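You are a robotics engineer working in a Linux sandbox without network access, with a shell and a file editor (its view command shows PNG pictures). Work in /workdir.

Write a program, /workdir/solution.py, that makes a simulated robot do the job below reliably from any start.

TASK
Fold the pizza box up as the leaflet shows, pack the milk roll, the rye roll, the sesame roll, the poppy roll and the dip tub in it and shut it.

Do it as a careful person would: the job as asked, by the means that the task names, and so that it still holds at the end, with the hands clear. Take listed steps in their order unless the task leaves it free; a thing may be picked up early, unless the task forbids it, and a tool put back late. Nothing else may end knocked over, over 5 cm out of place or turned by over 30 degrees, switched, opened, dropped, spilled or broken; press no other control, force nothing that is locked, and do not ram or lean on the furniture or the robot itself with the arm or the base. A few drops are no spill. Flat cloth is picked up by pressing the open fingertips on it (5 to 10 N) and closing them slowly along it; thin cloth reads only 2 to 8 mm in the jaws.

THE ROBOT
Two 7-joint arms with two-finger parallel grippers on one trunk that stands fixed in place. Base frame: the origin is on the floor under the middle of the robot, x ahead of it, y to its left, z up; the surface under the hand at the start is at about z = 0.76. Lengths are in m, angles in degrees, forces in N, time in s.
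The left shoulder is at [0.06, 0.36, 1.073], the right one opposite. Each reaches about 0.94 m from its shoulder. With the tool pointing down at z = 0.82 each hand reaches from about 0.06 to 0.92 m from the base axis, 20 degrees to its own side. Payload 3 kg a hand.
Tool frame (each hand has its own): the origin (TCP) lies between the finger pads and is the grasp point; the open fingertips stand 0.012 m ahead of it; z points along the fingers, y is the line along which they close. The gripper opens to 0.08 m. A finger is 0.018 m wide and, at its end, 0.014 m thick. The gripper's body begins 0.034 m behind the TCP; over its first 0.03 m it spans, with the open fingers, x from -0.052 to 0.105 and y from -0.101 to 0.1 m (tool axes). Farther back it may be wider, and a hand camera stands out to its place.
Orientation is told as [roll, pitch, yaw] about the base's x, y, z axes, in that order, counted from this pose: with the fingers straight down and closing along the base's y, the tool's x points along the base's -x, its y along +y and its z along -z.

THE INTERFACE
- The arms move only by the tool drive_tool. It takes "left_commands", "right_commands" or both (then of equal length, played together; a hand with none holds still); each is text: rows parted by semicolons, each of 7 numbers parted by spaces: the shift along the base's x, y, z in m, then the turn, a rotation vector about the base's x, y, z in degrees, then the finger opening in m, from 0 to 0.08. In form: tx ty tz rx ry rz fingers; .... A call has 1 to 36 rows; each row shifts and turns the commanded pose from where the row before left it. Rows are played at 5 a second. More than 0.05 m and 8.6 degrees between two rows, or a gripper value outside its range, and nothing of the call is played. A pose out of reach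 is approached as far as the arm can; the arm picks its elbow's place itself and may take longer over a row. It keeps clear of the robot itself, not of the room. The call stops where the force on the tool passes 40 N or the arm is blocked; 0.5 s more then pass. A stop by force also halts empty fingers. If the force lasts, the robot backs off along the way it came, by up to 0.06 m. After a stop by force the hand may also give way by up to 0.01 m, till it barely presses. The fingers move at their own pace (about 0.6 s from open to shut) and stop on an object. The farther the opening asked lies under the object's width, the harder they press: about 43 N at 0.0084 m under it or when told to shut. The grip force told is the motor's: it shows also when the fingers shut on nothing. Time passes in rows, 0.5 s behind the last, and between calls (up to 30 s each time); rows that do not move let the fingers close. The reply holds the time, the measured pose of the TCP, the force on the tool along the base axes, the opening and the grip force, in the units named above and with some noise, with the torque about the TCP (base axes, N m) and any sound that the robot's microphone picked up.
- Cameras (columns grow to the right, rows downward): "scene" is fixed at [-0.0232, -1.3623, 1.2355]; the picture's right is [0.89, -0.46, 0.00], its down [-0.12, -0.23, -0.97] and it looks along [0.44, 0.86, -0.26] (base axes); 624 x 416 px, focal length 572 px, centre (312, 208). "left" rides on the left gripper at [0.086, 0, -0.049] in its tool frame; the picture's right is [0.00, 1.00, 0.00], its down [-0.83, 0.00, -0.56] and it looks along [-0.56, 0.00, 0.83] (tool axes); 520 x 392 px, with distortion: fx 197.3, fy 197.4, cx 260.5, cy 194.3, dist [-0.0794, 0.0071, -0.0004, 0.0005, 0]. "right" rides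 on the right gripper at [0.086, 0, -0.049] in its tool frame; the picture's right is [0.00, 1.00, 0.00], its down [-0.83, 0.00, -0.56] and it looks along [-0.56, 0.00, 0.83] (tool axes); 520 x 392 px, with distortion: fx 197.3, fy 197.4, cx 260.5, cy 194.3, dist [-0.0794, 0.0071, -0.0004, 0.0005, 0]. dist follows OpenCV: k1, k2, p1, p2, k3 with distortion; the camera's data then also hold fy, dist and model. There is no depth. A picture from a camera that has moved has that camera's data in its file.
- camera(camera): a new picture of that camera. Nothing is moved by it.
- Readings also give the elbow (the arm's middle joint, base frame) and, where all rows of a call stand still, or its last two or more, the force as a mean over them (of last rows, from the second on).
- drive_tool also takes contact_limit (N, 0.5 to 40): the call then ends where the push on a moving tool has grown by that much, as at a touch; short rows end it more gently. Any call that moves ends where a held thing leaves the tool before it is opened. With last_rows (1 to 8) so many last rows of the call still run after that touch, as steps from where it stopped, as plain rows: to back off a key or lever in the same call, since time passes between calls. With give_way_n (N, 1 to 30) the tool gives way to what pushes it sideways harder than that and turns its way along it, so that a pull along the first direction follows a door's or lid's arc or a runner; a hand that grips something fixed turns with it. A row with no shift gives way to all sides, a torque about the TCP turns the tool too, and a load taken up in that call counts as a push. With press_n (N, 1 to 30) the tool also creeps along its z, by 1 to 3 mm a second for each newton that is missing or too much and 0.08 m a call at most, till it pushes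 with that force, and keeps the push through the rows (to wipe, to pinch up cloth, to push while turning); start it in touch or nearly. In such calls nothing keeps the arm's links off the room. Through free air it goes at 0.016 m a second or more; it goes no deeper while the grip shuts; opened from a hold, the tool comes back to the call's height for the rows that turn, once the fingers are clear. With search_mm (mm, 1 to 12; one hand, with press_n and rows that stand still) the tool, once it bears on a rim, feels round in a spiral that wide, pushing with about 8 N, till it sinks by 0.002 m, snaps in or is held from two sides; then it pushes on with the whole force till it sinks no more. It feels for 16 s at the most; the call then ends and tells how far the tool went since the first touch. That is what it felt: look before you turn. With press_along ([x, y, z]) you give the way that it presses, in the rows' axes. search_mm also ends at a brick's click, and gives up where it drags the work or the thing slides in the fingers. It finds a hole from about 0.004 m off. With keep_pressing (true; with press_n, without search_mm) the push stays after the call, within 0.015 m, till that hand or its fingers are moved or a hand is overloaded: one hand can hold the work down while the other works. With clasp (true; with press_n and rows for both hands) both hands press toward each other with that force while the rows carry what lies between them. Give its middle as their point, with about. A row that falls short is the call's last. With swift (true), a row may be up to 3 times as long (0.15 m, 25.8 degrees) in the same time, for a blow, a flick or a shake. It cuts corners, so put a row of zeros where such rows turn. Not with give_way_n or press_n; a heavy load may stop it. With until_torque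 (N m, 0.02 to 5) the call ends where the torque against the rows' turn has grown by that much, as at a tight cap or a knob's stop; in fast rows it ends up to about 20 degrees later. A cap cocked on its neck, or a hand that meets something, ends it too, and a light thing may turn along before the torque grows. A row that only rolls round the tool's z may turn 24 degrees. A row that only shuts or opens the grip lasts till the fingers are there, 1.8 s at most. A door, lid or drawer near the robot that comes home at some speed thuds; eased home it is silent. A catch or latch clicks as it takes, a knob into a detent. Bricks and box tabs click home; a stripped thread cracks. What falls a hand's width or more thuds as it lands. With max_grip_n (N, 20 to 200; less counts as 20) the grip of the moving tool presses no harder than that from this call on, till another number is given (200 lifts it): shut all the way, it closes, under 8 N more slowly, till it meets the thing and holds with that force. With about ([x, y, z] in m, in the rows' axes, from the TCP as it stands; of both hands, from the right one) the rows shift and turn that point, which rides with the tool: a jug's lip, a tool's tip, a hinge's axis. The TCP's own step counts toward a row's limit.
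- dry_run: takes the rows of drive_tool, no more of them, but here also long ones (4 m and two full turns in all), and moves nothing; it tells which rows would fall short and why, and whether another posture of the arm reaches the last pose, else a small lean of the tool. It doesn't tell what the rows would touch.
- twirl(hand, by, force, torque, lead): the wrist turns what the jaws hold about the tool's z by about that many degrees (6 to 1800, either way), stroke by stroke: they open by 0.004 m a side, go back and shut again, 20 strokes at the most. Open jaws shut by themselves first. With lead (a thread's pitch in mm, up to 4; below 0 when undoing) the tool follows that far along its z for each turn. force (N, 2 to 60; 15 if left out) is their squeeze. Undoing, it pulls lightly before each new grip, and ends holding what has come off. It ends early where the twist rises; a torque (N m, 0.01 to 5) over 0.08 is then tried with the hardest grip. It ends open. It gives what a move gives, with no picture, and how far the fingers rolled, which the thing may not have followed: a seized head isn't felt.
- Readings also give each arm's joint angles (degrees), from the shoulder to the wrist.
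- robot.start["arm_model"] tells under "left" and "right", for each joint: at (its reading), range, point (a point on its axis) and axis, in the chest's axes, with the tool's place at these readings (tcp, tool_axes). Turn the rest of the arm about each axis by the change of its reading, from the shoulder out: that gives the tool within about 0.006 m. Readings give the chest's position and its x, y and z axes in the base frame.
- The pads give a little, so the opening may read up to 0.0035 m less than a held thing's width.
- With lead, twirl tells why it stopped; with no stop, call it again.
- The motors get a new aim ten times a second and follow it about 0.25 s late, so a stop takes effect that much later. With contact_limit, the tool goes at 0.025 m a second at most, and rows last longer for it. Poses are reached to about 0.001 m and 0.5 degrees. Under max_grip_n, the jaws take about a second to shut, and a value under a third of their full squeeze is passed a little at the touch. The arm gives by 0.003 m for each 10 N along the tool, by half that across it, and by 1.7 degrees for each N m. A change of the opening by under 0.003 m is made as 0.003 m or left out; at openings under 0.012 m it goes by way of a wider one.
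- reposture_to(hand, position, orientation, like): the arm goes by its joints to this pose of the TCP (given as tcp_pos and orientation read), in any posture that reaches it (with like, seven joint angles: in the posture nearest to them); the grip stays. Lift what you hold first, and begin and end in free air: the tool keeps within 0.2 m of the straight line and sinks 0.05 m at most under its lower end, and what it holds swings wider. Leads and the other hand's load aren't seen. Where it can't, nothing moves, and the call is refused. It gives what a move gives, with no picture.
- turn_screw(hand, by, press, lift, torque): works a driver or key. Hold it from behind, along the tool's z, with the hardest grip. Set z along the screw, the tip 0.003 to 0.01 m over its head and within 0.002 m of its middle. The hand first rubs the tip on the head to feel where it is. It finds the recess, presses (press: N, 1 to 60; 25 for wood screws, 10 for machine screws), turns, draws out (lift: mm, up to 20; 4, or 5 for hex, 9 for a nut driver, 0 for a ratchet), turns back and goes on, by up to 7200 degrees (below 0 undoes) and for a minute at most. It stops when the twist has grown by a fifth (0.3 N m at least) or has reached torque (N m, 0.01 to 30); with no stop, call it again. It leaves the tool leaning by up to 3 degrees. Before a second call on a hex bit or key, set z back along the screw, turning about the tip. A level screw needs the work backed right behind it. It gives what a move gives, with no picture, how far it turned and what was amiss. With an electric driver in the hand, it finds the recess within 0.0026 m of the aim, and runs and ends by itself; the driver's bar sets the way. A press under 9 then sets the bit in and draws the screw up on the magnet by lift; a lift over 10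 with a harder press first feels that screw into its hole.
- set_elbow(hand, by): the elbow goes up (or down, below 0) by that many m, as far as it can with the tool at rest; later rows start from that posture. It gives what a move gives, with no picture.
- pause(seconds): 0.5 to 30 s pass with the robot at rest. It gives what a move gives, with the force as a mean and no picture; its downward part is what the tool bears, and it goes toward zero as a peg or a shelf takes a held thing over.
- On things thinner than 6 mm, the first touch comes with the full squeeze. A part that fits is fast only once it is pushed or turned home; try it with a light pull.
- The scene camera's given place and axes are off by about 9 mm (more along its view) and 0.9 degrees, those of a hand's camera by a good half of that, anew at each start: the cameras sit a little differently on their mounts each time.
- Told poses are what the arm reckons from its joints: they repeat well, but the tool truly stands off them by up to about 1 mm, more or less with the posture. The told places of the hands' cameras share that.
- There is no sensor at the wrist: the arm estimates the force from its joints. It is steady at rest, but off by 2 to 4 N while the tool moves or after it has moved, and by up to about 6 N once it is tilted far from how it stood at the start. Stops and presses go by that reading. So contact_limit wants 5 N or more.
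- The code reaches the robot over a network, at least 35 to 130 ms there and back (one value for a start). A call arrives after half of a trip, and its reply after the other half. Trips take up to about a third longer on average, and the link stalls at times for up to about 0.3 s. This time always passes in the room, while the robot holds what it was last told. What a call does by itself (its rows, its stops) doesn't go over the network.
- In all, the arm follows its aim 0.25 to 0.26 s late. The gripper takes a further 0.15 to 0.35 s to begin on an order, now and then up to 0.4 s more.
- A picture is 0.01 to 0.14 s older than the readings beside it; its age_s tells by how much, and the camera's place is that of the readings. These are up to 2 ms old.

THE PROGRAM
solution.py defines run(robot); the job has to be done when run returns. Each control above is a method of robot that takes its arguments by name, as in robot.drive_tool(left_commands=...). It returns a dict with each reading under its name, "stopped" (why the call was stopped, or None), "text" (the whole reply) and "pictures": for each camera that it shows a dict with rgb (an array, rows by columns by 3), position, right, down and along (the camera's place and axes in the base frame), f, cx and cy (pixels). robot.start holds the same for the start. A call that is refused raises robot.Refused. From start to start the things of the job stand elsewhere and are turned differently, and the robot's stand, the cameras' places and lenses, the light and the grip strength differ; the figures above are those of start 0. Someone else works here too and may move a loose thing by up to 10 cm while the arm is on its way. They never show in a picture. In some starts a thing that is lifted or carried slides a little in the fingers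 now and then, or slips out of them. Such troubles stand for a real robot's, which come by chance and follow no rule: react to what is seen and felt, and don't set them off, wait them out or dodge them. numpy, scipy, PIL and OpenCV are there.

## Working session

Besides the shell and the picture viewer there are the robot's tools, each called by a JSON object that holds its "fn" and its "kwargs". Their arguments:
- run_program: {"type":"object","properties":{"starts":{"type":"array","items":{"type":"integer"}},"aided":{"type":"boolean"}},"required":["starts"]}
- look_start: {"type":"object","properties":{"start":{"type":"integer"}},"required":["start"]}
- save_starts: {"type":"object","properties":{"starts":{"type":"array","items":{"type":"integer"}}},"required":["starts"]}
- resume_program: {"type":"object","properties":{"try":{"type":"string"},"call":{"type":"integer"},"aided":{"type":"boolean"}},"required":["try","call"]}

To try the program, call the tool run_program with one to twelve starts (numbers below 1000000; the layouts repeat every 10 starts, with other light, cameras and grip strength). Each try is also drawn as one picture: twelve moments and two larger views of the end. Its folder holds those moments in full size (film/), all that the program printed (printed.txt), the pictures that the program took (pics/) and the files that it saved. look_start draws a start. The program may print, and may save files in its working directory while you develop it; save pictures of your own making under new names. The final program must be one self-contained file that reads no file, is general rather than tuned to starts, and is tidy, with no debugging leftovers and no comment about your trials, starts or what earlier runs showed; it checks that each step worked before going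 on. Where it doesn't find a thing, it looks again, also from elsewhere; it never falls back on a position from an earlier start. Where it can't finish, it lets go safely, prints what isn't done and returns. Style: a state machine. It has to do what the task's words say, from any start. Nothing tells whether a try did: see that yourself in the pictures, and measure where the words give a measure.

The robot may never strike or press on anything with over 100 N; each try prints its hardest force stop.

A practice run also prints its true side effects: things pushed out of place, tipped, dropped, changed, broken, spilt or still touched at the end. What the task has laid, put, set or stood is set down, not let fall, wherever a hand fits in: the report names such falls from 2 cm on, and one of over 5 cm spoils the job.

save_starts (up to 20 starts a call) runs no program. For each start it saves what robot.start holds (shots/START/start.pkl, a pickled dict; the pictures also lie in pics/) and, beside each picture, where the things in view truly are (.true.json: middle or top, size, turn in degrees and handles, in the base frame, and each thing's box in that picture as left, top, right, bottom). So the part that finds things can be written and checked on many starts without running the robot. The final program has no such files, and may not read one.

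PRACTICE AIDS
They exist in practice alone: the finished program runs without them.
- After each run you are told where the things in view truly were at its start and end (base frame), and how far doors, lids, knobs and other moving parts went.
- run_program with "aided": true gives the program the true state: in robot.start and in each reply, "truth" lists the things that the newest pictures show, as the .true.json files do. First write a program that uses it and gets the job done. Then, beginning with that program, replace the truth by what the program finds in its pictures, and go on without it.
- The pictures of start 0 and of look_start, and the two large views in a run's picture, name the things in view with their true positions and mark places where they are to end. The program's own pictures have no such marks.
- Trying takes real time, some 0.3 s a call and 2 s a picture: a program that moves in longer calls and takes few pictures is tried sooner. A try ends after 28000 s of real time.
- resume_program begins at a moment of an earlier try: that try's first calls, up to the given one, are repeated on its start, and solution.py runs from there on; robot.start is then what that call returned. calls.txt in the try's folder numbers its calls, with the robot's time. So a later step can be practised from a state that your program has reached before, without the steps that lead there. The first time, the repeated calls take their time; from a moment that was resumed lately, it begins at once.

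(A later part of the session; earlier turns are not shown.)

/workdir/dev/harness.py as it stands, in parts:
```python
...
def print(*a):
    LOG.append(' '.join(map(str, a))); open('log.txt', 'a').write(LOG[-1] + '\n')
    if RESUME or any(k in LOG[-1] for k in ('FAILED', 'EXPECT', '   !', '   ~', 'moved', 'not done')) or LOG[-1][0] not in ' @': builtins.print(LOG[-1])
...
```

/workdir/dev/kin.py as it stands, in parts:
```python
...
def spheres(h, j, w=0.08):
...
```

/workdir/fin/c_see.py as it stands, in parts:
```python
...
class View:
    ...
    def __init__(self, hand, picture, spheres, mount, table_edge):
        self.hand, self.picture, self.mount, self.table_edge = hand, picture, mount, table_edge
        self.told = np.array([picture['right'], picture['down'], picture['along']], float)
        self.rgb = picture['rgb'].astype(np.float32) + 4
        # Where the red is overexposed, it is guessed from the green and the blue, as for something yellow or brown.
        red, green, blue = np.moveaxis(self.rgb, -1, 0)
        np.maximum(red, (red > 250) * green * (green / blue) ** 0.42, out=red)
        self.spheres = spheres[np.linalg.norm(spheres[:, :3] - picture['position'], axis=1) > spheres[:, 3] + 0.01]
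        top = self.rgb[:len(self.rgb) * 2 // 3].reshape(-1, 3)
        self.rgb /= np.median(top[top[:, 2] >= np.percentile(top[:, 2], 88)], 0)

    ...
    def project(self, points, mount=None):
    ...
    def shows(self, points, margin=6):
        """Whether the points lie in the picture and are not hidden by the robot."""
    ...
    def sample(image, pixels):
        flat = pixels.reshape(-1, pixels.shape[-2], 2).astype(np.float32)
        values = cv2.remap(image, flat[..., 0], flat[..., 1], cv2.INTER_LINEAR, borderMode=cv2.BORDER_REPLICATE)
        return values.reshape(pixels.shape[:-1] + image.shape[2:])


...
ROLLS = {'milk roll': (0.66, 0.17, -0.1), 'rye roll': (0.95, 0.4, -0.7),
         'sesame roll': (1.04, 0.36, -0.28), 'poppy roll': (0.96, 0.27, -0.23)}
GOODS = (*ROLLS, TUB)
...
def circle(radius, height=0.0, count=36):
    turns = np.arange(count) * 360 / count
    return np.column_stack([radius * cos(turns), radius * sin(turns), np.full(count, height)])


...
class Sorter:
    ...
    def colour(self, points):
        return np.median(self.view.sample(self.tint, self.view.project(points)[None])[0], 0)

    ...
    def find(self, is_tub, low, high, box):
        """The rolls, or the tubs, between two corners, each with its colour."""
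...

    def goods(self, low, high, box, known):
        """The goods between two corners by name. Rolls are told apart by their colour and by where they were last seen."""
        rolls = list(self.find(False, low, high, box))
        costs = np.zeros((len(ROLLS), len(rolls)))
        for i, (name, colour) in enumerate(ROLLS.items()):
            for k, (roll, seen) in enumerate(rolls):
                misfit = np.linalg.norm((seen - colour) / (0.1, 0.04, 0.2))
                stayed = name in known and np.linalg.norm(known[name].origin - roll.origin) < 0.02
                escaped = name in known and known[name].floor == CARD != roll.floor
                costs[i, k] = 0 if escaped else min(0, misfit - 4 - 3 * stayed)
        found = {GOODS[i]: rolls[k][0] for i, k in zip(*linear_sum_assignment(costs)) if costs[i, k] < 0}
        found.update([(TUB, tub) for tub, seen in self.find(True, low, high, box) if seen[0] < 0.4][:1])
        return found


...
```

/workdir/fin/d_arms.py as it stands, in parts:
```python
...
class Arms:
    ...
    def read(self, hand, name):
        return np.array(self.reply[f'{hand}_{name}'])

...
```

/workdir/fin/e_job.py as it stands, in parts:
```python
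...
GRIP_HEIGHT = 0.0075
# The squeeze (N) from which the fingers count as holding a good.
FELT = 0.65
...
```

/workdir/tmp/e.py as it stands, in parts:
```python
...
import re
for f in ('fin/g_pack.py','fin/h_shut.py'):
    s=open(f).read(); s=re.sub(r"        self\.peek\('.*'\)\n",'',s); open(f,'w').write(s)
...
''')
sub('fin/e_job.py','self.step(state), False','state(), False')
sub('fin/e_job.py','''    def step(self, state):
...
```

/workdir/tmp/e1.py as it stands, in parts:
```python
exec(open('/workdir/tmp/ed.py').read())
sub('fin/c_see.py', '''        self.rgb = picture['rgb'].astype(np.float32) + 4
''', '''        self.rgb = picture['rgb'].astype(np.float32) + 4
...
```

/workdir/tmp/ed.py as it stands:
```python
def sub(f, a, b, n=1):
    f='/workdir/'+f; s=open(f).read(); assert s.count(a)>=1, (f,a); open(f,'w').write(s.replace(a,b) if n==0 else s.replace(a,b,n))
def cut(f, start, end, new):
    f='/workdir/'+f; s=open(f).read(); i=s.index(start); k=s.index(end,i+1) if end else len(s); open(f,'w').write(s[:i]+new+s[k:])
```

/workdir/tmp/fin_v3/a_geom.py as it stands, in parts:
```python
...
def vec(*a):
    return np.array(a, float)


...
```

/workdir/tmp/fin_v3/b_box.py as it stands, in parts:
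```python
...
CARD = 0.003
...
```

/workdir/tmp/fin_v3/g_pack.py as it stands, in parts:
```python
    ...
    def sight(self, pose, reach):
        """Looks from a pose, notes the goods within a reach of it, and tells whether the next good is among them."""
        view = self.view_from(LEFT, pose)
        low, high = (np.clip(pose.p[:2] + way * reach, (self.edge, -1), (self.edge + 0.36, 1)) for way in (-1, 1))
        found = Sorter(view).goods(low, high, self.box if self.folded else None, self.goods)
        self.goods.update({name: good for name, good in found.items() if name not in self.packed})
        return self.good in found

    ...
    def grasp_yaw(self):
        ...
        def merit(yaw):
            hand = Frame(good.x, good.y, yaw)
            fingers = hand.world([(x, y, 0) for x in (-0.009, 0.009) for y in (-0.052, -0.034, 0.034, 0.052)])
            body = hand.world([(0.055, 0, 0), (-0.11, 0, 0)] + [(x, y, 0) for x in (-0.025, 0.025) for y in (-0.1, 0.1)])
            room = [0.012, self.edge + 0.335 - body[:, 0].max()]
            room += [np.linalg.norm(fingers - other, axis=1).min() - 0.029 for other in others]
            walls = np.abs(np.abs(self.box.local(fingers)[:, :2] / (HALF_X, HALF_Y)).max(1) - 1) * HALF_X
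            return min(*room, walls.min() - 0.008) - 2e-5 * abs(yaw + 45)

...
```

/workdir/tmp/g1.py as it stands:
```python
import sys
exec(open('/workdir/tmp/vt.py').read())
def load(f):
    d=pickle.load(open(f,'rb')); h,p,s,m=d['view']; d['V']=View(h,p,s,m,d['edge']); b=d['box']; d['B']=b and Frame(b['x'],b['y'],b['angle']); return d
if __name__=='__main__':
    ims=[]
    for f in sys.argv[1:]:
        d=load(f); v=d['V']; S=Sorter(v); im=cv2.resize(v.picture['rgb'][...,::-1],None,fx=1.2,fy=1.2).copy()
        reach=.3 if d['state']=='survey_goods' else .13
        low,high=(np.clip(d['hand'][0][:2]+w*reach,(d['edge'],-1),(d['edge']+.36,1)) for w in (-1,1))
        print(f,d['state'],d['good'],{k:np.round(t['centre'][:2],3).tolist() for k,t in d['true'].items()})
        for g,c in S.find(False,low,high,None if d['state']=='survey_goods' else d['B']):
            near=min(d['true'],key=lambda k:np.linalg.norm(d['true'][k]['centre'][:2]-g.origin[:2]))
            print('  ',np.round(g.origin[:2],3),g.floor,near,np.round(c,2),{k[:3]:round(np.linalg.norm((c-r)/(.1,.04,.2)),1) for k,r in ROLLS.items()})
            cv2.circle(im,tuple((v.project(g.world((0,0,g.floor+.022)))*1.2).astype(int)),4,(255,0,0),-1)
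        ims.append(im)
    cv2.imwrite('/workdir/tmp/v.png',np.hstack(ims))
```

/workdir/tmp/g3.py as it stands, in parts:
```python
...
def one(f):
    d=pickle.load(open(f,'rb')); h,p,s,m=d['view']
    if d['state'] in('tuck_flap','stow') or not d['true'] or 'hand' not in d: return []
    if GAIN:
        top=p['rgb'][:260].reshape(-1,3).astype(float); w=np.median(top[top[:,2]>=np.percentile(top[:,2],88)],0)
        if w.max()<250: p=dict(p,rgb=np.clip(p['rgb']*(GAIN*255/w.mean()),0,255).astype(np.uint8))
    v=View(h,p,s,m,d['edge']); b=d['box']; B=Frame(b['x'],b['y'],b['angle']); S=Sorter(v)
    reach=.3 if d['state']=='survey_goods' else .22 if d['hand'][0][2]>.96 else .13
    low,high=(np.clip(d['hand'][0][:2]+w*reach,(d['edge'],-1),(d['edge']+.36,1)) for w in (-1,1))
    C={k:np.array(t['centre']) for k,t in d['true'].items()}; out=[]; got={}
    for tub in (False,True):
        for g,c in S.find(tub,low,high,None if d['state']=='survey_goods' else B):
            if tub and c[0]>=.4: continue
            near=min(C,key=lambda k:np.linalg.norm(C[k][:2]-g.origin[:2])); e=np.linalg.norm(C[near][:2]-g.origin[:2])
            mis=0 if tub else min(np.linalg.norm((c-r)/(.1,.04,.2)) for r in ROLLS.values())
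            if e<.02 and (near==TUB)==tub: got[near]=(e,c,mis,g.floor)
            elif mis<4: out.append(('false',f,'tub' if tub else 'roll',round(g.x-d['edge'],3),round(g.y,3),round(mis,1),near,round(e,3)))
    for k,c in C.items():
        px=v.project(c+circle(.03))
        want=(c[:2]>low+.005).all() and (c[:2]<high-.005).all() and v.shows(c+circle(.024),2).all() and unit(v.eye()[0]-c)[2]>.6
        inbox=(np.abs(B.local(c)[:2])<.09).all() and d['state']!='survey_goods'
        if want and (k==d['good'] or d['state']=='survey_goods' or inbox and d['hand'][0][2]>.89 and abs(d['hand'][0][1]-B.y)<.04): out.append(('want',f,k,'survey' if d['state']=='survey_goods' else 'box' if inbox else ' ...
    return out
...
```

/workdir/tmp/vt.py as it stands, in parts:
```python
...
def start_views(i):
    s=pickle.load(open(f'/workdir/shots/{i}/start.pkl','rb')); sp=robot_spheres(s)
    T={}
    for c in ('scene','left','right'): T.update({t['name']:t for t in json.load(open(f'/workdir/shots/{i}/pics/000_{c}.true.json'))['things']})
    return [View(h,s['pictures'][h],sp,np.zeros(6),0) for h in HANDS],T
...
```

```bash
cd /workdir; cat > tmp/g4.py <<'E'
exec(open('/workdir/tmp/vt.py').read())
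R=[]
for i in range(3000,3100):
    V,T=start_views(i); v=V[0]; raw=v.picture['rgb'].astype(np.float32)
    if 'milk roll' not in T: continue
    c=np.array(T['milk roll']['centre']); pts=np.vstack([c+circle(r,.008) for r in (.004,.01)])
    if v.shows(pts).all(): R.append((i,np.median(v.sample(raw,v.project(pts)[None])[0],0).round().astype(int).tolist()))
print(len(R),sorted(R,key=lambda r:-r[1][2])[:12])
E
python tmp/g4.py; sed -i 's/^print(sorted((r\[3\].*//' tmp/g3.py; python tmp/g3.py 0 7 2>/dev/null| grep -v "rye\|sesame roll'" | cut -c1-200;  python tmp/g3.py 1.3 3 2>/dev/null| grep -v "rye\|sesame roll'" | cut -c1-200
```

```text
87 [(3053, [255, 249, 157]), (3023, [254, 230, 138]), (3047, [218, 184, 122]), (3014, [221, 190, 119]), (3017, [220, 184, 119]), (3091, [231, 190, 119]), (3046, [202, 177, 118]), (3060, [241, 194, 118]), (3009, [218, 183, 116]), (3050, [193, 173, 116]), (3081, [221, 184, 115]), (3001, [249, 202, 114])]
('dip tub', 'board') 15/15 err max 1.5 misfit max 0.0 [0.09 0.03 0.09] []
('dip tub', 'box') 7/7 err max 2.7 misfit max 0.0 [0.08 0.02 0.15] []
('dip tub', 'survey') 69/69 err max 12.9 misfit max 0.0 [ 0.18  0.11 -0.05] []
('milk roll', 'board') 24/24 err max 2.7 misfit max 1.5 [ 0.66  0.17 -0.11] []
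('milk roll', 'box') 39/39 err max 2.8 misfit max 2.1 [ 0.67  0.17 -0.01] []
('milk roll', 'survey') 69/69 err max 14.0 misfit max 1.6 [ 0.67  0.18 -0.19] []
('poppy roll', 'board') 23/23 err max 2.5 misfit max 1.6 [ 0.96  0.28 -0.3 ] []
('poppy roll', 'box') 25/26 err max 3.9 misfit max 2.2 [ 0.98  0.29 -0.25] ['115_start3053/goods355']
('poppy roll', 'survey') 69/69 err max 12.7 misfit max 1.8 [ 0.95  0.28 -0.29] []
53 false
082_start23/goods016.pkl roll 0.34 0.315 3.3 sesame roll 0.24
089_start1034/goods016.pkl roll 0.341 0.271 3.3 sesame roll 0.261
082_start25/goods016.pkl roll 0.342 0.363 2.5 sesame roll 0.252
082_start24/goods016.pkl roll 0.346 0.27 2.9 sesame roll 0.263
082_start27/goods016.pkl roll 0.347 0.417 2.0 sesame roll 0.262
099_start1055/goods016.pkl roll 0.347 0.369 3.1 sesame roll 0.261
115_start3054/goods016.pkl roll 0.347 0.27 3.8 sesame roll 0.264
056_start9/goods016.pkl roll 0.348 0.418 3.8 sesame roll 0.28
('dip tub', 'board') 41/41 err max 2.1 misfit max 0.0 [0.01 0.   0.  ] []
('dip tub', 'box') 19/19 err max 2.2 misfit max 0.0 [ 0.  0. -0.] []
('dip tub', 'survey') 69/69 err max 13.6 misfit max 0.0 [ 0.07  0.04 -0.01] []
('milk roll', 'board') 35/45 err max 4.6 misfit max 2.9 [0.67 0.2  0.09] ['075_start12/goods285', '075_start16/goods275', '075_start16/goods293', '075_start16/goods329']
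('milk roll', 'box') 77/90 err max 2.8 misfit max 3.6 [0.61 0.18 0.14] ['071_start5/goods288', '075_start8/goods298', '075_start8/goods425', '082_start27/goods348']
('milk roll', 'survey') 68/69 err max 15.6 misfit max 2.5 [0.7  0.21 0.04] ['056_start0/goods016']
('poppy roll', 'board') 46/46 err max 2.7 misfit max 2.7 [ 1.03  0.31 -0.08] []
('poppy roll', 'box') 44/45 err max 4.0 misfit max 2.4 [ 1.04  0.31 -0.04] ['115_start3053/goods355']
('poppy roll', 'survey') 69/69 err max 12.7 misfit max 2.6 [ 1.    0.3  -0.05] []
65 false
056_start0/goods016.pkl roll 0.052 0.116 1.8 milk roll 0.021
071_start5/goods288.pkl tub 0.065 -0.149 0 milk roll 0.006
115_start3088/goods255.pkl roll 0.146 0.243 2.5 sesame roll 0.024
082_start29/goods296.pkl roll 0.208 -0.045 2.0 poppy roll 0.167
082_start25/goods016.pkl roll 0.341 0.364 2.3 sesame roll 0.252
089_start1034/goods016.pkl roll 0.341 0.271 2.6 sesame roll 0.261
075_start12/goods016.pkl roll 0.343 0.375 2.3 sesame roll 0.266
099_start1053/goods016.pkl roll 0.343 0.294 2.2 sesame roll 0.231
```

```bash
cd /workdir; cp fin/c_see.py tmp/c_keep.py; for variant in "np.maximum(green, (green > 252) * (blue < 215) * np.minimum(1.58 * blue, 290), out=green)" "np.maximum(green, (green > 256) * (blue < 225) * np.minimum(1.6 * blue, 330), out=green)"; do cp tmp/c_keep.py fin/c_see.py; python - "$variant" <<'E'
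import sys
exec(open('/workdir/tmp/ed.py').read())
sub('fin/c_see.py', "        np.maximum(red, (red > 250)", "        "+sys.argv[1]+"\n        np.maximum(red, (red > 250)")
E
echo "$variant"; for g in 1.3 1.5; do python tmp/g3.py $g 3 2>/dev/null| grep "^('milk\|false$\|^('dip" | cut -c1-90; done; done; cp tmp/c_keep.py fin/c_see.py
```

```text
np.maximum(green, (green > 252) * (blue < 215) * np.minimum(1.58 * blue, 290), out=green)
('dip tub', 'board') 41/41 err max 2.1 misfit max 0.0 [0.01 0.   0.  ] []
('dip tub', 'box') 19/19 err max 2.2 misfit max 0.0 [ 0.  0. -0.] []
('dip tub', 'survey') 69/69 err max 13.6 misfit max 0.0 [ 0.07  0.04 -0.01] []
('milk roll', 'board') 41/45 err max 4.3 misfit max 2.7 [0.68 0.2  0.13] ['075_start16/goo
('milk roll', 'box') 87/90 err max 3.0 misfit max 2.7 [0.66 0.19 0.2 ] ['071_start5/goods2
('milk roll', 'survey') 69/69 err max 15.4 misfit max 2.6 [0.71 0.21 0.06] []
68 false
('dip tub', 'board') 41/41 err max 2.1 misfit max 0.0 [0. 0. 0.] []
('dip tub', 'box') 19/19 err max 2.2 misfit max 0.0 [ 0.  0. -0.] []
('dip tub', 'survey') 68/69 err max 13.6 misfit max 0.0 [ 0.04  0.02 -0.  ] ['082_start24/
('milk roll', 'board') 28/45 err max 7.0 misfit max 3.2 [0.64 0.19 0.18] ['071_start5/good
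('milk roll', 'box') 57/90 err max 3.0 misfit max 4.8 [0.55 0.16 0.21] ['056_start0/goods2
('milk roll', 'survey') 67/69 err max 14.7 misfit max 3.0 [0.67 0.2  0.15] ['056_start0/go
92 false
np.maximum(green, (green > 256) * (blue < 225) * np.minimum(1.6 * blue, 330), out=green)
('dip tub', 'board') 41/41 err max 2.1 misfit max 0.0 [0.01 0.   0.  ] []
('dip tub', 'box') 19/19 err max 2.2 misfit max 0.0 [ 0.  0. -0.] []
('dip tub', 'survey') 69/69 err max 13.6 misfit max 0.0 [ 0.07  0.04 -0.  ] []
('milk roll', 'board') 44/45 err max 5.1 misfit max 2.8 [0.69 0.2  0.15] ['115_start3054/g
('milk roll', 'box') 88/90 err max 2.7 misfit max 2.4 [0.68 0.2  0.23] ['115_start3054/goo
('milk roll', 'survey') 69/69 err max 15.0 misfit max 2.6 [0.71 0.21 0.06] []
87 false
('dip tub', 'board') 41/41 err max 2.1 misfit max 0.0 [0. 0. 0.] []
('dip tub', 'box') 19/19 err max 2.2 misfit max 0.0 [ 0.  0. -0.] []
('dip tub', 'survey') 68/69 err max 13.6 misfit max 0.0 [ 0.04  0.02 -0.  ] ['082_start24/
('milk roll', 'board') 27/45 err max 5.9 misfit max 2.4 [0.67 0.2  0.22] ['056_start0/good
('milk roll', 'box') 79/90 err max 3.4 misfit max 3.7 [0.65 0.19 0.27] ['056_start0/goods2
('milk roll', 'survey') 67/69 err max 15.0 misfit max 2.5 [0.68 0.2  0.16] ['056_start0/go
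115 false
```

```bash
cd /workdir; cat > tmp/e1.py <<'E'
exec(open('/workdir/tmp/ed.py').read())
cut('fin/c_see.py', "        # Where the red is overexposed", "        self.spheres = spheres[", '''        # Overexposed green and red are guessed from what is left, as for something yellow.
        red, green, blue = np.moveaxis(self.rgb, -1, 0)
        np.maximum(green, (green > 256) * (blue < 215) * np.minimum(1.6 * blue, 330), out=green)
        np.maximum(red, (red > 250) * green * (green / blue) ** 0.42, out=red)
''')
cut('fin/c_see.py', "    def goods(self, low, high, box, known):", "        found = {GOODS[i]", '''    def goods(self, low, high, box, known):
        """The goods between two corners by name. A roll that has stayed keeps its name; the others are told by their colour."""
        rolls = list(self.find(False, low, high, box))
        costs = np.zeros((len(ROLLS), len(rolls)))
        for k, (roll, seen) in enumerate(rolls):
            misfits = np.linalg.norm((seen - vec(*ROLLS.values())) / (0.1, 0.04, 0.25), axis=1)
            for i, (name, misfit) in enumerate(zip(ROLLS, misfits)):
                if name not in known:
                    costs[i, k] = min(misfit - 4, -0.1) if misfits.min() < 4 else 0
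                elif np.linalg.norm(known[name].origin - roll.origin) < 0.025:
                    costs[i, k] = -20 if misfits.min() < 7 else 0
                elif (known[name].floor == CARD) == (roll.floor == CARD):
                    costs[i, k] = min(misfit - 4, 0)
''')
sub('fin/g_pack.py', '(self.edge + 0.36, 1))', '(self.edge + GOODS_DEPTH, 1))')
sub('fin/g_pack.py', 'self.edge + 0.335 - body', 'self.edge + GOODS_DEPTH - body')
sub('fin/e_job.py', '''# The squeeze (N) from''', '''# How far the table is free beyond its edge: the leaflet stands behind the goods.
GOODS_DEPTH = 0.332
# The squeeze (N) from''')
E
python tmp/e1.py; sed -i "s/d\['edge'\]+.36/d['edge']+.332/; s/(.1,.04,.2)/(.1,.04,.25)/" tmp/g3.py tmp/g1.py; python tmp/g3.py 0 1 2>/dev/null | cut -c1-200; python dev/dry.py 0123456789 2>&1 | grep -v "inner_wall\|lock_tabs\|flap  " | tr '\n' ' '; python mk.py RETRY=1 VERBOSE=0
```

```text
('dip tub', 'board') 117/117 err max 2.2 misfit max 0.0 [0.1  0.04 0.07] []
('dip tub', 'box') 53/53 err max 2.7 misfit max 0.0 [0.08 0.02 0.18] []
('dip tub', 'survey') 69/69 err max 12.9 misfit max 0.0 [ 0.18  0.11 -0.05] []
('milk roll', 'board') 132/132 err max 2.9 misfit max 1.5 [ 0.66  0.17 -0.11] []
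('milk roll', 'box') 278/278 err max 3.4 misfit max 1.7 [ 0.67  0.17 -0.02] []
('milk roll', 'survey') 69/69 err max 14.0 misfit max 1.4 [ 0.68  0.18 -0.19] []
('poppy roll', 'board') 137/137 err max 2.7 misfit max 2.0 [ 0.97  0.28 -0.32] []
('poppy roll', 'box') 118/119 err max 4.1 misfit max 2.1 [ 0.99  0.29 -0.29] ['115_start3053/goods355']
('poppy roll', 'survey') 69/69 err max 12.7 misfit max 1.8 [ 0.95  0.28 -0.29] []
('rye roll', 'board') 106/106 err max 2.2 misfit max 1.6 [ 0.94  0.41 -0.72] []
('rye roll', 'box') 232/232 err max 4.8 misfit max 1.7 [ 0.95  0.4  -0.62] []
('rye roll', 'survey') 69/69 err max 14.0 misfit max 1.6 [ 0.97  0.41 -0.8 ] []
('sesame roll', 'board') 117/117 err max 2.8 misfit max 2.0 [ 1.05  0.36 -0.33] []
('sesame roll', 'box') 177/177 err max 3.3 misfit max 1.6 [ 1.    0.35 -0.26] []
('sesame roll', 'survey') 69/69 err max 13.6 misfit max 1.4 [ 1.05  0.37 -0.36] []
0 false
== layout 0 time 779.000000000024 == layout 1 time 791.2000000000268 == layout 2 time 794.400000000027 == layout 3 time 791.6000000000269 == layout 4 time 792.000000000027 == layout 5 time 781.0000000000246 == layout 6 time 794.0000000000272 == layout 7 time 790.2000000000265 == layout 8 time 780.8000000000244 == layout 9 time 791.0000000000267 
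```

{"fn": "run_program", "kwargs": {"starts": [3053,3094,3023,3001,3026,3032,3050,3047,3017,3091,3069,3075], "aided": true}}

```text
start 3053: the program ran to its end; ended at 863 s after 457 calls; force stops 0; side effects: none; picture: runs/124_start3053/film.png
truly, at the start (base frame, m): pizza box middle [0.608, -0.288, 0.761], turned -171.0 degrees; milk roll middle [0.47, 0.145, 0.782], turned -77.0 degrees; pizza box inside top [0.608, -0.29, 0.763], turned -171.0 degrees; rye roll middle [0.488, 0.063, 0.781], turned -52.0 degrees; sesame roll middle [0.554, 0.164, 0.781], turned -27.0 degrees; poppy roll middle [0.572, 0.082, 0.781], turned -2.0 degrees; dip tub middle [0.671, 0.062, 0.773], turned -99.0 degrees; pizza box right side middle [0.491, -0.307, 0.761], turned to 0.0 degrees (shut 90.0, open 0.0); pizza box right front ear middle [0.472, -0.186, 0.761], turned to -0.0 degrees (shut 90.0, open 0.0); bread board middle [0.521, 0.114, 0.764], turned -77.0 degrees; pizza box front wall middle [0.588, -0.166, 0.761], turned to -0.0 degrees (shut 90.0, open 0.0); pizza box wall top middle [0.583, -0.137, 0.761], turned to -0.0 degrees (shut 90.0, open 0.0); pizza box inner wall middle [0.579, -0.108, 0.761], turned to -0.0 degrees (shut 90.0, open 0.0); pizza box right back ear middle [0.511, -0.428, 0.761], turned to 0.0 degrees (shut 90.0, open 0.0); pizza box back wall middle [0.628, -0.41, 0.761], turned to -0.0 degrees (shut 90.0, open 0.0)
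truly, at the end (base frame, m): pizza box wall top middle [0.519, -0.022, 0.815], turned to 86.9 degrees (shut 90.0, open 0.0); pizza box lid middle [0.519, -0.122, 0.813], turned to 93.0 degrees (shut 90.0, open 0.0); pizza box lid flap middle [0.519, -0.03, 0.79], turned to 86.8 degrees (shut 90.0, open 0.0); pizza box inner wall middle [0.519, -0.025, 0.789], turned to 92.3 degrees (shut 90.0, open 0.0); pizza box front wall middle [0.519, -0.018, 0.788], turned to 89.5 degrees (shut 90.0, open 0.0); pizza box right lid wing middle [0.433, -0.119, 0.793], turned to 92.0 degrees (shut 90.0, open 0.0); pizza box right side middle [0.427, -0.115, 0.788], turned to 89.7 degrees (shut 90.0, open 0.0); pizza box left side middle [0.61, -0.115, 0.788], turned to 89.8 degrees (shut 90.0, open 0.0); pizza box back wall middle [0.519, -0.213, 0.788], turned to 87.7 degrees (shut 90.0, open 0.0); bread board middle [0.521, 0.114, 0.764], turned -77.0 degrees; pizza box leaflet middle [0.83, 0.16, 0.893], turned -75.0 degrees
truly, parts that move: pizza box right side turns from 90 (shut) to 0 (open) degrees: 0 at the start, 0 to 155.5 on the way, 89.7 at the end; pizza box right front ear turns from 90 (shut) to 0 (open) degrees: -0 at the start, -53.3 to 163.1 on the way, 89.6 at the end; pizza box front wall turns from 90 (shut) to 0 (open) degrees: -0 at the start, -0.6 to 90.5 on the way, 89.5 at the end; pizza box wall top turns from 90 (shut) to 0 (open) degrees: -0 at the start, -0 to 97 on the way, 86.9 at the end; pizza box inner wall turns from 90 (shut) to 0 (open) degrees: -0 at the start, -0 to 111.2 on the way, 92.3 at the end; pizza box right back ear turns from 90 (shut) to 0 (open) degrees: 0 at the start, -60.6 to 162.3 on the way, 89.5 at the end; pizza box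 back wall turns from 90 (shut) to 0 (open) degrees: -0 at the start, -2.4 to 90.5 on the way, 87.7 at the end; pizza box left front ear turns from 90 (shut) to 0 (open) degrees: -0 at the start, -64.1 to 163.7 on the way, 89.6 at the end

start 3094: the program ran to its end; ended at 862 s after 458 calls; force stops 0; side effects: none; picture: runs/124_start3094/film.png
truly, at the start (base frame, m): pizza box middle [0.563, -0.32, 0.761], turned -164.0 degrees; milk roll middle [0.487, 0.072, 0.782], turned -90.0 degrees; pizza box inside top [0.564, -0.322, 0.763], turned -164.0 degrees; rye roll middle [0.487, -0.012, 0.781], turned -65.0 degrees; sesame roll middle [0.573, 0.072, 0.781], turned -40.0 degrees; poppy roll middle [0.573, -0.012, 0.781], turned -15.0 degrees; dip tub middle [0.666, -0.011, 0.773], turned -77.0 degrees; bread board middle [0.53, 0.03, 0.764], turned -90.0 degrees; pizza box right side middle [0.449, -0.352, 0.761], turned to 0.0 degrees (shut 90.0, open 0.0); pizza box right back ear middle [0.483, -0.47, 0.761], turned to 0.0 degrees (shut 90.0, open 0.0); pizza box back wall middle [0.596, -0.439, 0.761], turned to -0.0 degrees (shut 90.0, open 0.0); pizza box right front ear middle [0.417, -0.234, 0.761], turned to -0.0 degrees (shut 90.0, open 0.0); pizza box inner wall middle [0.514, -0.144, 0.761], turned to 0.0 degrees (shut 90.0, open 0.0); pizza box front wall middle [0.53, -0.201, 0.761], turned to -0.0 degrees (shut 90.0, open 0.0); pizza box wall top middle [0.522, -0.172, 0.761], turned to -0.0 degrees (shut 90.0, open 0.0); pizza box left side middle [0.677, -0.288, 0.761], turned to 0.0 degrees (shut 90.0, open 0.0)
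truly, at the end (base frame, m): pizza box middle [0.518, -0.184, 0.761], turned 180.0 degrees; pizza box wall top middle [0.518, -0.091, 0.815], turned to 86.9 degrees (shut 90.0, open 0.0); pizza box lid middle [0.518, -0.191, 0.814], turned to 92.9 degrees (shut 90.0, open 0.0); pizza box lid flap middle [0.518, -0.099, 0.791], turned to 86.9 degrees (shut 90.0, open 0.0); pizza box inner wall middle [0.518, -0.095, 0.789], turned to 92.3 degrees (shut 90.0, open 0.0); pizza box front wall middle [0.518, -0.087, 0.788], turned to 89.5 degrees (shut 90.0, open 0.0); pizza box right lid wing middle [0.431, -0.188, 0.793], turned to 91.7 degrees (shut 90.0, open 0.0); pizza box right side middle [0.426, -0.184, 0.788], turned to 89.7 degrees (shut 90.0, open 0.0); pizza box left side middle [0.609, -0.185, 0.788], turned to 90.0 degrees (shut 90.0, open 0.0); pizza box back wall middle [0.517, -0.282, 0.788], turned to 87.6 degrees (shut 90.0, open 0.0); bread board middle [0.53, 0.03, 0.764], turned -90.0 degrees; pizza box leaflet middle [0.83, 0.11, 0.893], turned -75.0 degrees
truly, parts that move: pizza box right side turns from 90 (shut) to 0 (open) degrees: 0 at the start, 0 to 155.4 on the way, 89.7 at the end; pizza box right back ear turns from 90 (shut) to 0 (open) degrees: 0 at the start, -60.3 to 161.7 on the way, 89.5 at the end; pizza box back wall turns from 90 (shut) to 0 (open) degrees: -0 at the start, -2.1 to 90.5 on the way, 87.6 at the end; pizza box right front ear turns from 90 (shut) to 0 (open) degrees: -0 at the start, -52.9 to 163.1 on the way, 89.6 at the end; pizza box inner wall turns from 90 (shut) to 0 (open) degrees: 0 at the start, 0 to 112.8 on the way, 92.3 at the end; pizza box front wall turns from 90 (shut) to 0 (open) degrees: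 -0 at the start, -0.4 to 90.5 on the way, 89.5 at the end; pizza box wall top turns from 90 (shut) to 0 (open) degrees: -0 at the start, -0 to 97.1 on the way, 86.9 at the end; pizza box left side turns from 90 (shut) to 0 (open) degrees: 0 at the start, -0.1 to 156.4 on the way, 90 at the end

start 3023: the program ran to its end; ended at 863 s after 466 calls; force stops 0; side effects: none; picture: runs/124_start3023/film.png
truly, at the start (base frame, m): pizza box middle [0.608, -0.288, 0.761], turned -171.0 degrees; milk roll middle [0.47, 0.145, 0.782], turned -77.0 degrees; pizza box inside top [0.608, -0.29, 0.763], turned -171.0 degrees; rye roll middle [0.488, 0.063, 0.781], turned -52.0 degrees; sesame roll middle [0.554, 0.164, 0.781], turned -27.0 degrees; poppy roll middle [0.572, 0.082, 0.781], turned -2.0 degrees; dip tub middle [0.671, 0.062, 0.773], turned -99.0 degrees; bread board middle [0.521, 0.114, 0.764], turned -77.0 degrees; pizza box leaflet middle [0.83, 0.16, 0.893], turned -75.0 degrees; pizza box front wall middle [0.588, -0.166, 0.761], turned to -0.0 degrees (shut 90.0, open 0.0); pizza box wall top middle [0.583, -0.137, 0.761], turned to -0.0 degrees (shut 90.0, open 0.0); pizza box right front ear middle [0.472, -0.186, 0.761], turned to -0.0 degrees (shut 90.0, open 0.0); pizza box right side middle [0.491, -0.307, 0.761], turned to 0.0 degrees (shut 90.0, open 0.0); pizza box inner wall middle [0.579, -0.108, 0.761], turned to -0.0 degrees (shut 90.0, open 0.0); pizza box left front ear middle [0.705, -0.148, 0.761], turned to -0.0 degrees (shut 90.0, open 0.0); pizza box left side middle [0.725, -0.269, 0.761], turned to 0.0 degrees (shut 90.0, open 0.0)
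truly, at the end (base frame, m): pizza box wall top middle [0.517, -0.019, 0.815], turned to 87.6 degrees (shut 90.0, open 0.0); pizza box lid middle [0.518, -0.12, 0.814], turned to 92.8 degrees (shut 90.0, open 0.0); pizza box lid flap middle [0.517, -0.028, 0.791], turned to 86.9 degrees (shut 90.0, open 0.0); pizza box inner wall middle [0.517, -0.023, 0.789], turned to 91.7 degrees (shut 90.0, open 0.0); pizza box front wall middle [0.517, -0.016, 0.788], turned to 89.5 degrees (shut 90.0, open 0.0); pizza box right side middle [0.426, -0.114, 0.788], turned to 89.8 degrees (shut 90.0, open 0.0); pizza box left side middle [0.609, -0.112, 0.788], turned to 89.7 degrees (shut 90.0, open 0.0); pizza box back wall middle [0.519, -0.211, 0.788], turned to 87.6 degrees (shut 90.0, open 0.0); bread board middle [0.521, 0.114, 0.764], turned -77.0 degrees; pizza box leaflet middle [0.83, 0.16, 0.893], turned -75.0 degrees
truly, parts that move: pizza box front wall turns from 90 (shut) to 0 (open) degrees: -0 at the start, -0.2 to 90.5 on the way, 89.5 at the end; pizza box wall top turns from 90 (shut) to 0 (open) degrees: -0 at the start, -0 to 97.4 on the way, 87.6 at the end; pizza box right front ear turns from 90 (shut) to 0 (open) degrees: -0 at the start, -53.2 to 162.6 on the way, 89.6 at the end; pizza box right side turns from 90 (shut) to 0 (open) degrees: 0 at the start, 0 to 155.5 on the way, 89.8 at the end; pizza box inner wall turns from 90 (shut) to 0 (open) degrees: -0 at the start, -0 to 111.8 on the way, 91.7 at the end; pizza box left front ear turns from 90 (shut) to 0 (open) degrees: -0 at the start, -64.3 to 163.7 on the way, 89.6 at the end; pizza box left side turns from 90 (shut) to 0 (open) degrees: 0 at the start, -0.1 to 156.7 on the way,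 89.7 at the end; pizza box back wall turns from 90 (shut) to 0 (open) degrees: -0 at the start, -0.1 to 90.5 on the way, 87.6 at the end
   ! refused 9 survey reposture_to right it found no way there; nothing moved [[14.9, -22.2, 6.3, 135.6, 2.5, 66.5, 19.6], [-8.8, 9.9, -0.2, 124.9, 0.1, 45.1, -99.1]]
survey: it found no way there; nothing moved
   moved dip tub [ 0. 68.] 0.0 hand z 0.05
   moved dip tub [ 0. 22.] 0.0 hand z 0.12

start 3001: the program ran to its end; ended at 848 s after 446 calls; force stops 0; side effects: none; picture: runs/124_start3001/film.png
truly, at the start (base frame, m): pizza box middle [0.627, -0.154, 0.761], turned 165.0 degrees; milk roll middle [0.487, 0.222, 0.782], turned -90.0 degrees; pizza box inside top [0.626, -0.155, 0.763], turned 165.0 degrees; rye roll middle [0.487, 0.138, 0.781], turned -65.0 degrees; sesame roll middle [0.573, 0.222, 0.781], turned -40.0 degrees; poppy roll middle [0.573, 0.138, 0.781], turned -15.0 degrees; dip tub middle [0.671, 0.109, 0.773], turned -81.0 degrees; bread board middle [0.53, 0.18, 0.764], turned -90.0 degrees; pizza box right side middle [0.513, -0.124, 0.761], turned to 0.0 degrees (shut 90.0, open 0.0); pizza box right front ear middle [0.543, -0.005, 0.761], turned to -0.0 degrees (shut 90.0, open 0.0); pizza box leaflet middle [0.83, 0.26, 0.893], turned -75.0 degrees; pizza box front wall middle [0.658, -0.034, 0.761], turned to -0.0 degrees (shut 90.0, open 0.0); pizza box right back ear middle [0.482, -0.243, 0.761], turned to 0.0 degrees (shut 90.0, open 0.0); pizza box back wall middle [0.596, -0.273, 0.761], turned to -0.0 degrees (shut 90.0, open 0.0); pizza box wall top middle [0.665, -0.005, 0.761], turned to -0.0 degrees (shut 90.0, open 0.0); pizza box inner wall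 middle [0.673, 0.023, 0.761], turned to -0.0 degrees (shut 90.0, open 0.0)
truly, at the end (base frame, m): pizza box wall top middle [0.519, -0.011, 0.815], turned to 87.2 degrees (shut 90.0, open 0.0); pizza box lid middle [0.518, -0.111, 0.813], turned to 93.0 degrees (shut 90.0, open 0.0); pizza box lid flap middle [0.519, -0.019, 0.79], turned to 86.7 degrees (shut 90.0, open 0.0); pizza box inner wall middle [0.519, -0.015, 0.789], turned to 92.0 degrees (shut 90.0, open 0.0); pizza box front wall middle [0.519, -0.008, 0.788], turned to 89.5 degrees (shut 90.0, open 0.0); pizza box right lid wing middle [0.431, -0.107, 0.792], turned to 91.7 degrees (shut 90.0, open 0.0); pizza box right side middle [0.426, -0.103, 0.788], turned to 90.0 degrees (shut 90.0, open 0.0); pizza box left lid wing middle [0.604, -0.109, 0.792], turned to 92.1 degrees (shut 90.0, open 0.0); pizza box left side middle [0.609, -0.105, 0.788], turned to 90.1 degrees (shut 90.0, open 0.0); pizza box back wall middle [0.517, -0.202, 0.788], turned to 87.7 degrees (shut 90.0, open 0.0); bread board middle [0.53, 0.18, 0.764], turned -90.0 degrees
truly, parts that move: pizza box right side turns from 90 (shut) to 0 (open) degrees: 0 at the start, 0 to 155.5 on the way, 90 at the end; pizza box right front ear turns from 90 (shut) to 0 (open) degrees: -0 at the start, -52.7 to 162.8 on the way, 89.6 at the end; pizza box front wall turns from 90 (shut) to 0 (open) degrees: -0 at the start, -0.3 to 90.5 on the way, 89.5 at the end; pizza box right back ear turns from 90 (shut) to 0 (open) degrees: 0 at the start, -60.4 to 161.7 on the way, 89.5 at the end; pizza box back wall turns from 90 (shut) to 0 (open) degrees: -0 at the start, -2.1 to 90.5 on the way, 87.7 at the end; pizza box wall top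 turns from 90 (shut) to 0 (open) degrees: -0 at the start, -0 to 97.1 on the way, 87.2 at the end; pizza box inner wall turns from 90 (shut) to 0 (open) degrees: -0 at the start, -0 to 111.5 on the way, 92 at the end; pizza box left side turns from 90 (shut) to 0 (open) degrees: 0 at the start, -0.1 to 156.4 on the way, 90.1 at the end

start 3026: the program ran to its end; ended at 894 s after 463 calls; force stops 0; side effects: none; picture: runs/124_start3026/film.png
truly, at the start (base frame, m): pizza box middle [0.552, -0.188, 0.761], turned 150.0 degrees; milk roll middle [0.435, 0.242, 0.782], turned -88.0 degrees; pizza box inside top [0.551, -0.189, 0.763], turned 150.0 degrees; rye roll middle [0.439, 0.158, 0.781], turned -63.0 degrees; sesame roll middle [0.521, 0.245, 0.781], turned -38.0 degrees; poppy roll middle [0.525, 0.162, 0.781], turned -13.0 degrees; dip tub middle [0.625, 0.14, 0.773], turned -90.0 degrees; pizza box front wall middle [0.613, -0.08, 0.761], turned to -0.0 degrees (shut 90.0, open 0.0); pizza box left side middle [0.655, -0.246, 0.761], turned to 0.0 degrees (shut 90.0, open 0.0); pizza box wall top middle [0.628, -0.054, 0.761], turned to -0.0 degrees (shut 90.0, open 0.0); pizza box left front ear middle [0.715, -0.139, 0.761], turned to -0.0 degrees (shut 90.0, open 0.0); pizza box inner wall middle [0.642, -0.029, 0.761], turned to -0.0 degrees (shut 90.0, open 0.0); pizza box right side middle [0.449, -0.129, 0.761], turned to 0.0 degrees (shut 90.0, open 0.0); pizza box right front ear middle [0.51, -0.023, 0.761], turned to -0.0 degrees (shut 90.0, open 0.0); pizza box back wall middle [0.491, -0.295, 0.761], turned to -0.0 degrees (shut 90.0, open 0.0); pizza box left back ear middle [0.594, -0.352, 0.761], turned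 to 0.0 degrees (shut 90.0, open 0.0)
truly, at the end (base frame, m): pizza box wall top middle [0.507, -0.008, 0.815], turned to 81.9 degrees (shut 90.0, open 0.0); pizza box lid middle [0.507, -0.108, 0.814], turned to 92.5 degrees (shut 90.0, open 0.0); pizza box lid flap middle [0.507, -0.016, 0.792], turned to 87.3 degrees (shut 90.0, open 0.0); pizza box inner wall middle [0.507, -0.012, 0.789], turned to 97.3 degrees (shut 90.0, open 0.0); pizza box front wall middle [0.507, -0.004, 0.788], turned to 89.5 degrees (shut 90.0, open 0.0); pizza box right lid wing middle [0.421, -0.106, 0.793], turned to 91.6 degrees (shut 90.0, open 0.0); pizza box right side middle [0.416, -0.102, 0.788], turned to 89.6 degrees (shut 90.0, open 0.0); pizza box left side middle [0.599, -0.101, 0.788], turned to 89.9 degrees (shut 90.0, open 0.0); pizza box back wall middle [0.508, -0.199, 0.788], turned to 87.6 degrees (shut 90.0, open 0.0); bread board middle [0.48, 0.202, 0.764], turned -88.0 degrees; pizza box leaflet middle [0.78, 0.26, 0.893], turned -75.0 degrees
truly, parts that move: pizza box front wall turns from 90 (shut) to 0 (open) degrees: -0 at the start, -0.5 to 90.5 on the way, 89.5 at the end; pizza box left side turns from 90 (shut) to 0 (open) degrees: 0 at the start, -0.1 to 156.3 on the way, 89.9 at the end; pizza box wall top turns from 90 (shut) to 0 (open) degrees: -0 at the start, -0 to 97.2 on the way, 81.9 at the end; pizza box left front ear turns from 90 (shut) to 0 (open) degrees: -0 at the start, -63.1 to 162.2 on the way, 89.6 at the end; pizza box inner wall turns from 90 (shut) to 0 (open) degrees: -0 at the start, -0 to 113.3 on the way, 97.3 at the end; pizza box right side turns from 90 (shut) to 0 (open) degrees: 0 at the start, 0 to 155.4 on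 the way, 89.6 at the end; pizza box right front ear turns from 90 (shut) to 0 (open) degrees: -0 at the start, -53.1 to 162.8 on the way, 89.6 at the end; pizza box back wall turns from 90 (shut) to 0 (open) degrees: -0 at the start, -0.1 to 90.5 on the way, 87.6 at the end
   moved sesame roll [-63. -42.] 0.008 hand z 0.05

start 3032: the program ran to its end; ended at 863 s after 449 calls; force stops 0; side effects: none; picture: runs/124_start3032/film.png
truly, at the start (base frame, m): pizza box middle [0.549, -0.22, 0.761], turned -157.0 degrees; milk roll middle [0.437, 0.172, 0.782], turned -90.0 degrees; pizza box inside top [0.55, -0.221, 0.763], turned -157.0 degrees; rye roll middle [0.437, 0.088, 0.781], turned -65.0 degrees; sesame roll middle [0.523, 0.172, 0.781], turned -40.0 degrees; poppy roll middle [0.523, 0.088, 0.781], turned -15.0 degrees; dip tub middle [0.62, 0.086, 0.773], turned -82.0 degrees; pizza box leaflet middle [0.78, 0.21, 0.893], turned -75.0 degrees; pizza box back wall middle [0.598, -0.333, 0.761], turned to -0.0 degrees (shut 90.0, open 0.0); bread board middle [0.48, 0.13, 0.764], turned -90.0 degrees; pizza box left back ear middle [0.706, -0.286, 0.761], turned to 0.0 degrees (shut 90.0, open 0.0); pizza box right back ear middle [0.489, -0.379, 0.761], turned to 0.0 degrees (shut 90.0, open 0.0); pizza box left side middle [0.658, -0.173, 0.761], turned to 0.0 degrees (shut 90.0, open 0.0); pizza box right side middle [0.441, -0.266, 0.761], turned to 0.0 degrees (shut 90.0, open 0.0); pizza box lid middle [0.644, -0.442, 0.761], turned to 0.0 degrees (shut 90.0, open 0.0); pizza box left lid wing middle [0.745, -0.402, 0.761], turned to 0.0 degrees (shut 90.0, open 0.0)
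truly, at the end (base frame, m): pizza box wall top middle [0.507, -0.009, 0.815], turned to 86.4 degrees (shut 90.0, open 0.0); pizza box lid middle [0.507, -0.11, 0.813], turned to 93.0 degrees (shut 90.0, open 0.0); pizza box lid flap middle [0.507, -0.018, 0.79], turned to 86.8 degrees (shut 90.0, open 0.0); pizza box inner wall middle [0.507, -0.013, 0.789], turned to 92.8 degrees (shut 90.0, open 0.0); pizza box front wall middle [0.507, -0.006, 0.788], turned to 89.5 degrees (shut 90.0, open 0.0); pizza box right lid wing middle [0.421, -0.107, 0.792], turned to 91.8 degrees (shut 90.0, open 0.0); pizza box left lid wing middle [0.594, -0.107, 0.792], turned to 91.8 degrees (shut 90.0, open 0.0); pizza box right side middle [0.416, -0.103, 0.788], turned to 90.0 degrees (shut 90.0, open 0.0); pizza box left side middle [0.599, -0.103, 0.788], turned to 89.9 degrees (shut 90.0, open 0.0); pizza box back wall middle [0.508, -0.201, 0.788], turned to 87.7 degrees (shut 90.0, open 0.0); bread board middle [0.48, 0.13, 0.764], turned -90.0 degrees; pizza box leaflet middle [0.78, 0.21, 0.893], turned -75.0 degrees
truly, parts that move: pizza box back wall turns from 90 (shut) to 0 (open) degrees: -0 at the start, -0.1 to 90.5 on the way, 87.7 at the end; pizza box left back ear turns from 90 (shut) to 0 (open) degrees: 0 at the start, -55.5 to 163 on the way, 89.5 at the end; pizza box right back ear turns from 90 (shut) to 0 (open) degrees: 0 at the start, -59.9 to 163.4 on the way, 89.5 at the end; pizza box left side turns from 90 (shut) to 0 (open) degrees: 0 at the start, -0.1 to 156.7 on the way, 89.9 at the end; pizza box right side turns from 90 (shut) to 0 (open) degrees: 0 at the start, 0 to 155.4 on the way, 90 at the end; pizza box lid turns from 90 (shut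) to 0 (open) degrees: 0 at the start, -2 to 93 on the way, 93 at the end; pizza box left lid wing turns from 90 (shut) to 0 (open) degrees: 0 at the start, 0 to 172 on the way, 91.8 at the end; pizza box right lid wing turns from 90 (shut) to 0 (open) degrees: 0 at the start, 0 to 172 on the way, 91.8 at the end

start 3050: the program ran to its end; ended at 847 s after 448 calls; force stops 0; side effects: none; picture: runs/124_start3050/film.png
truly, at the start (base frame, m): pizza box middle [0.604, -0.254, 0.761], turned -178.0 degrees; milk roll middle [0.475, 0.113, 0.782], turned -80.0 degrees; pizza box inside top [0.604, -0.256, 0.763], turned -178.0 degrees; rye roll middle [0.489, 0.03, 0.781], turned -55.0 degrees; sesame roll middle [0.56, 0.127, 0.781], turned -30.0 degrees; poppy roll middle [0.574, 0.044, 0.781], turned -5.0 degrees; dip tub middle [0.669, 0.04, 0.773], turned -88.0 degrees; pizza box leaflet middle [0.829, 0.158, 0.893], turned -79.0 degrees; bread board middle [0.525, 0.078, 0.764], turned -80.0 degrees; pizza box right side middle [0.486, -0.258, 0.761], turned to 0.0 degrees (shut 90.0, open 0.0); pizza box front wall middle [0.6, -0.131, 0.761], turned to -0.0 degrees (shut 90.0, open 0.0); pizza box wall top middle [0.599, -0.101, 0.761], turned to -0.0 degrees (shut 90.0, open 0.0); pizza box right front ear middle [0.482, -0.136, 0.761], turned to -0.0 degrees (shut 90.0, open 0.0); pizza box left side middle [0.722, -0.25, 0.761], turned to 0.0 degrees (shut 90.0, open 0.0); pizza box back wall middle [0.608, -0.378, 0.761], turned to -0.0 degrees (shut 90.0, open 0.0); pizza box inner wall middle [0.598, -0.072, 0.761], turned to -0.0 degrees (shut 90.0, open 0.0)
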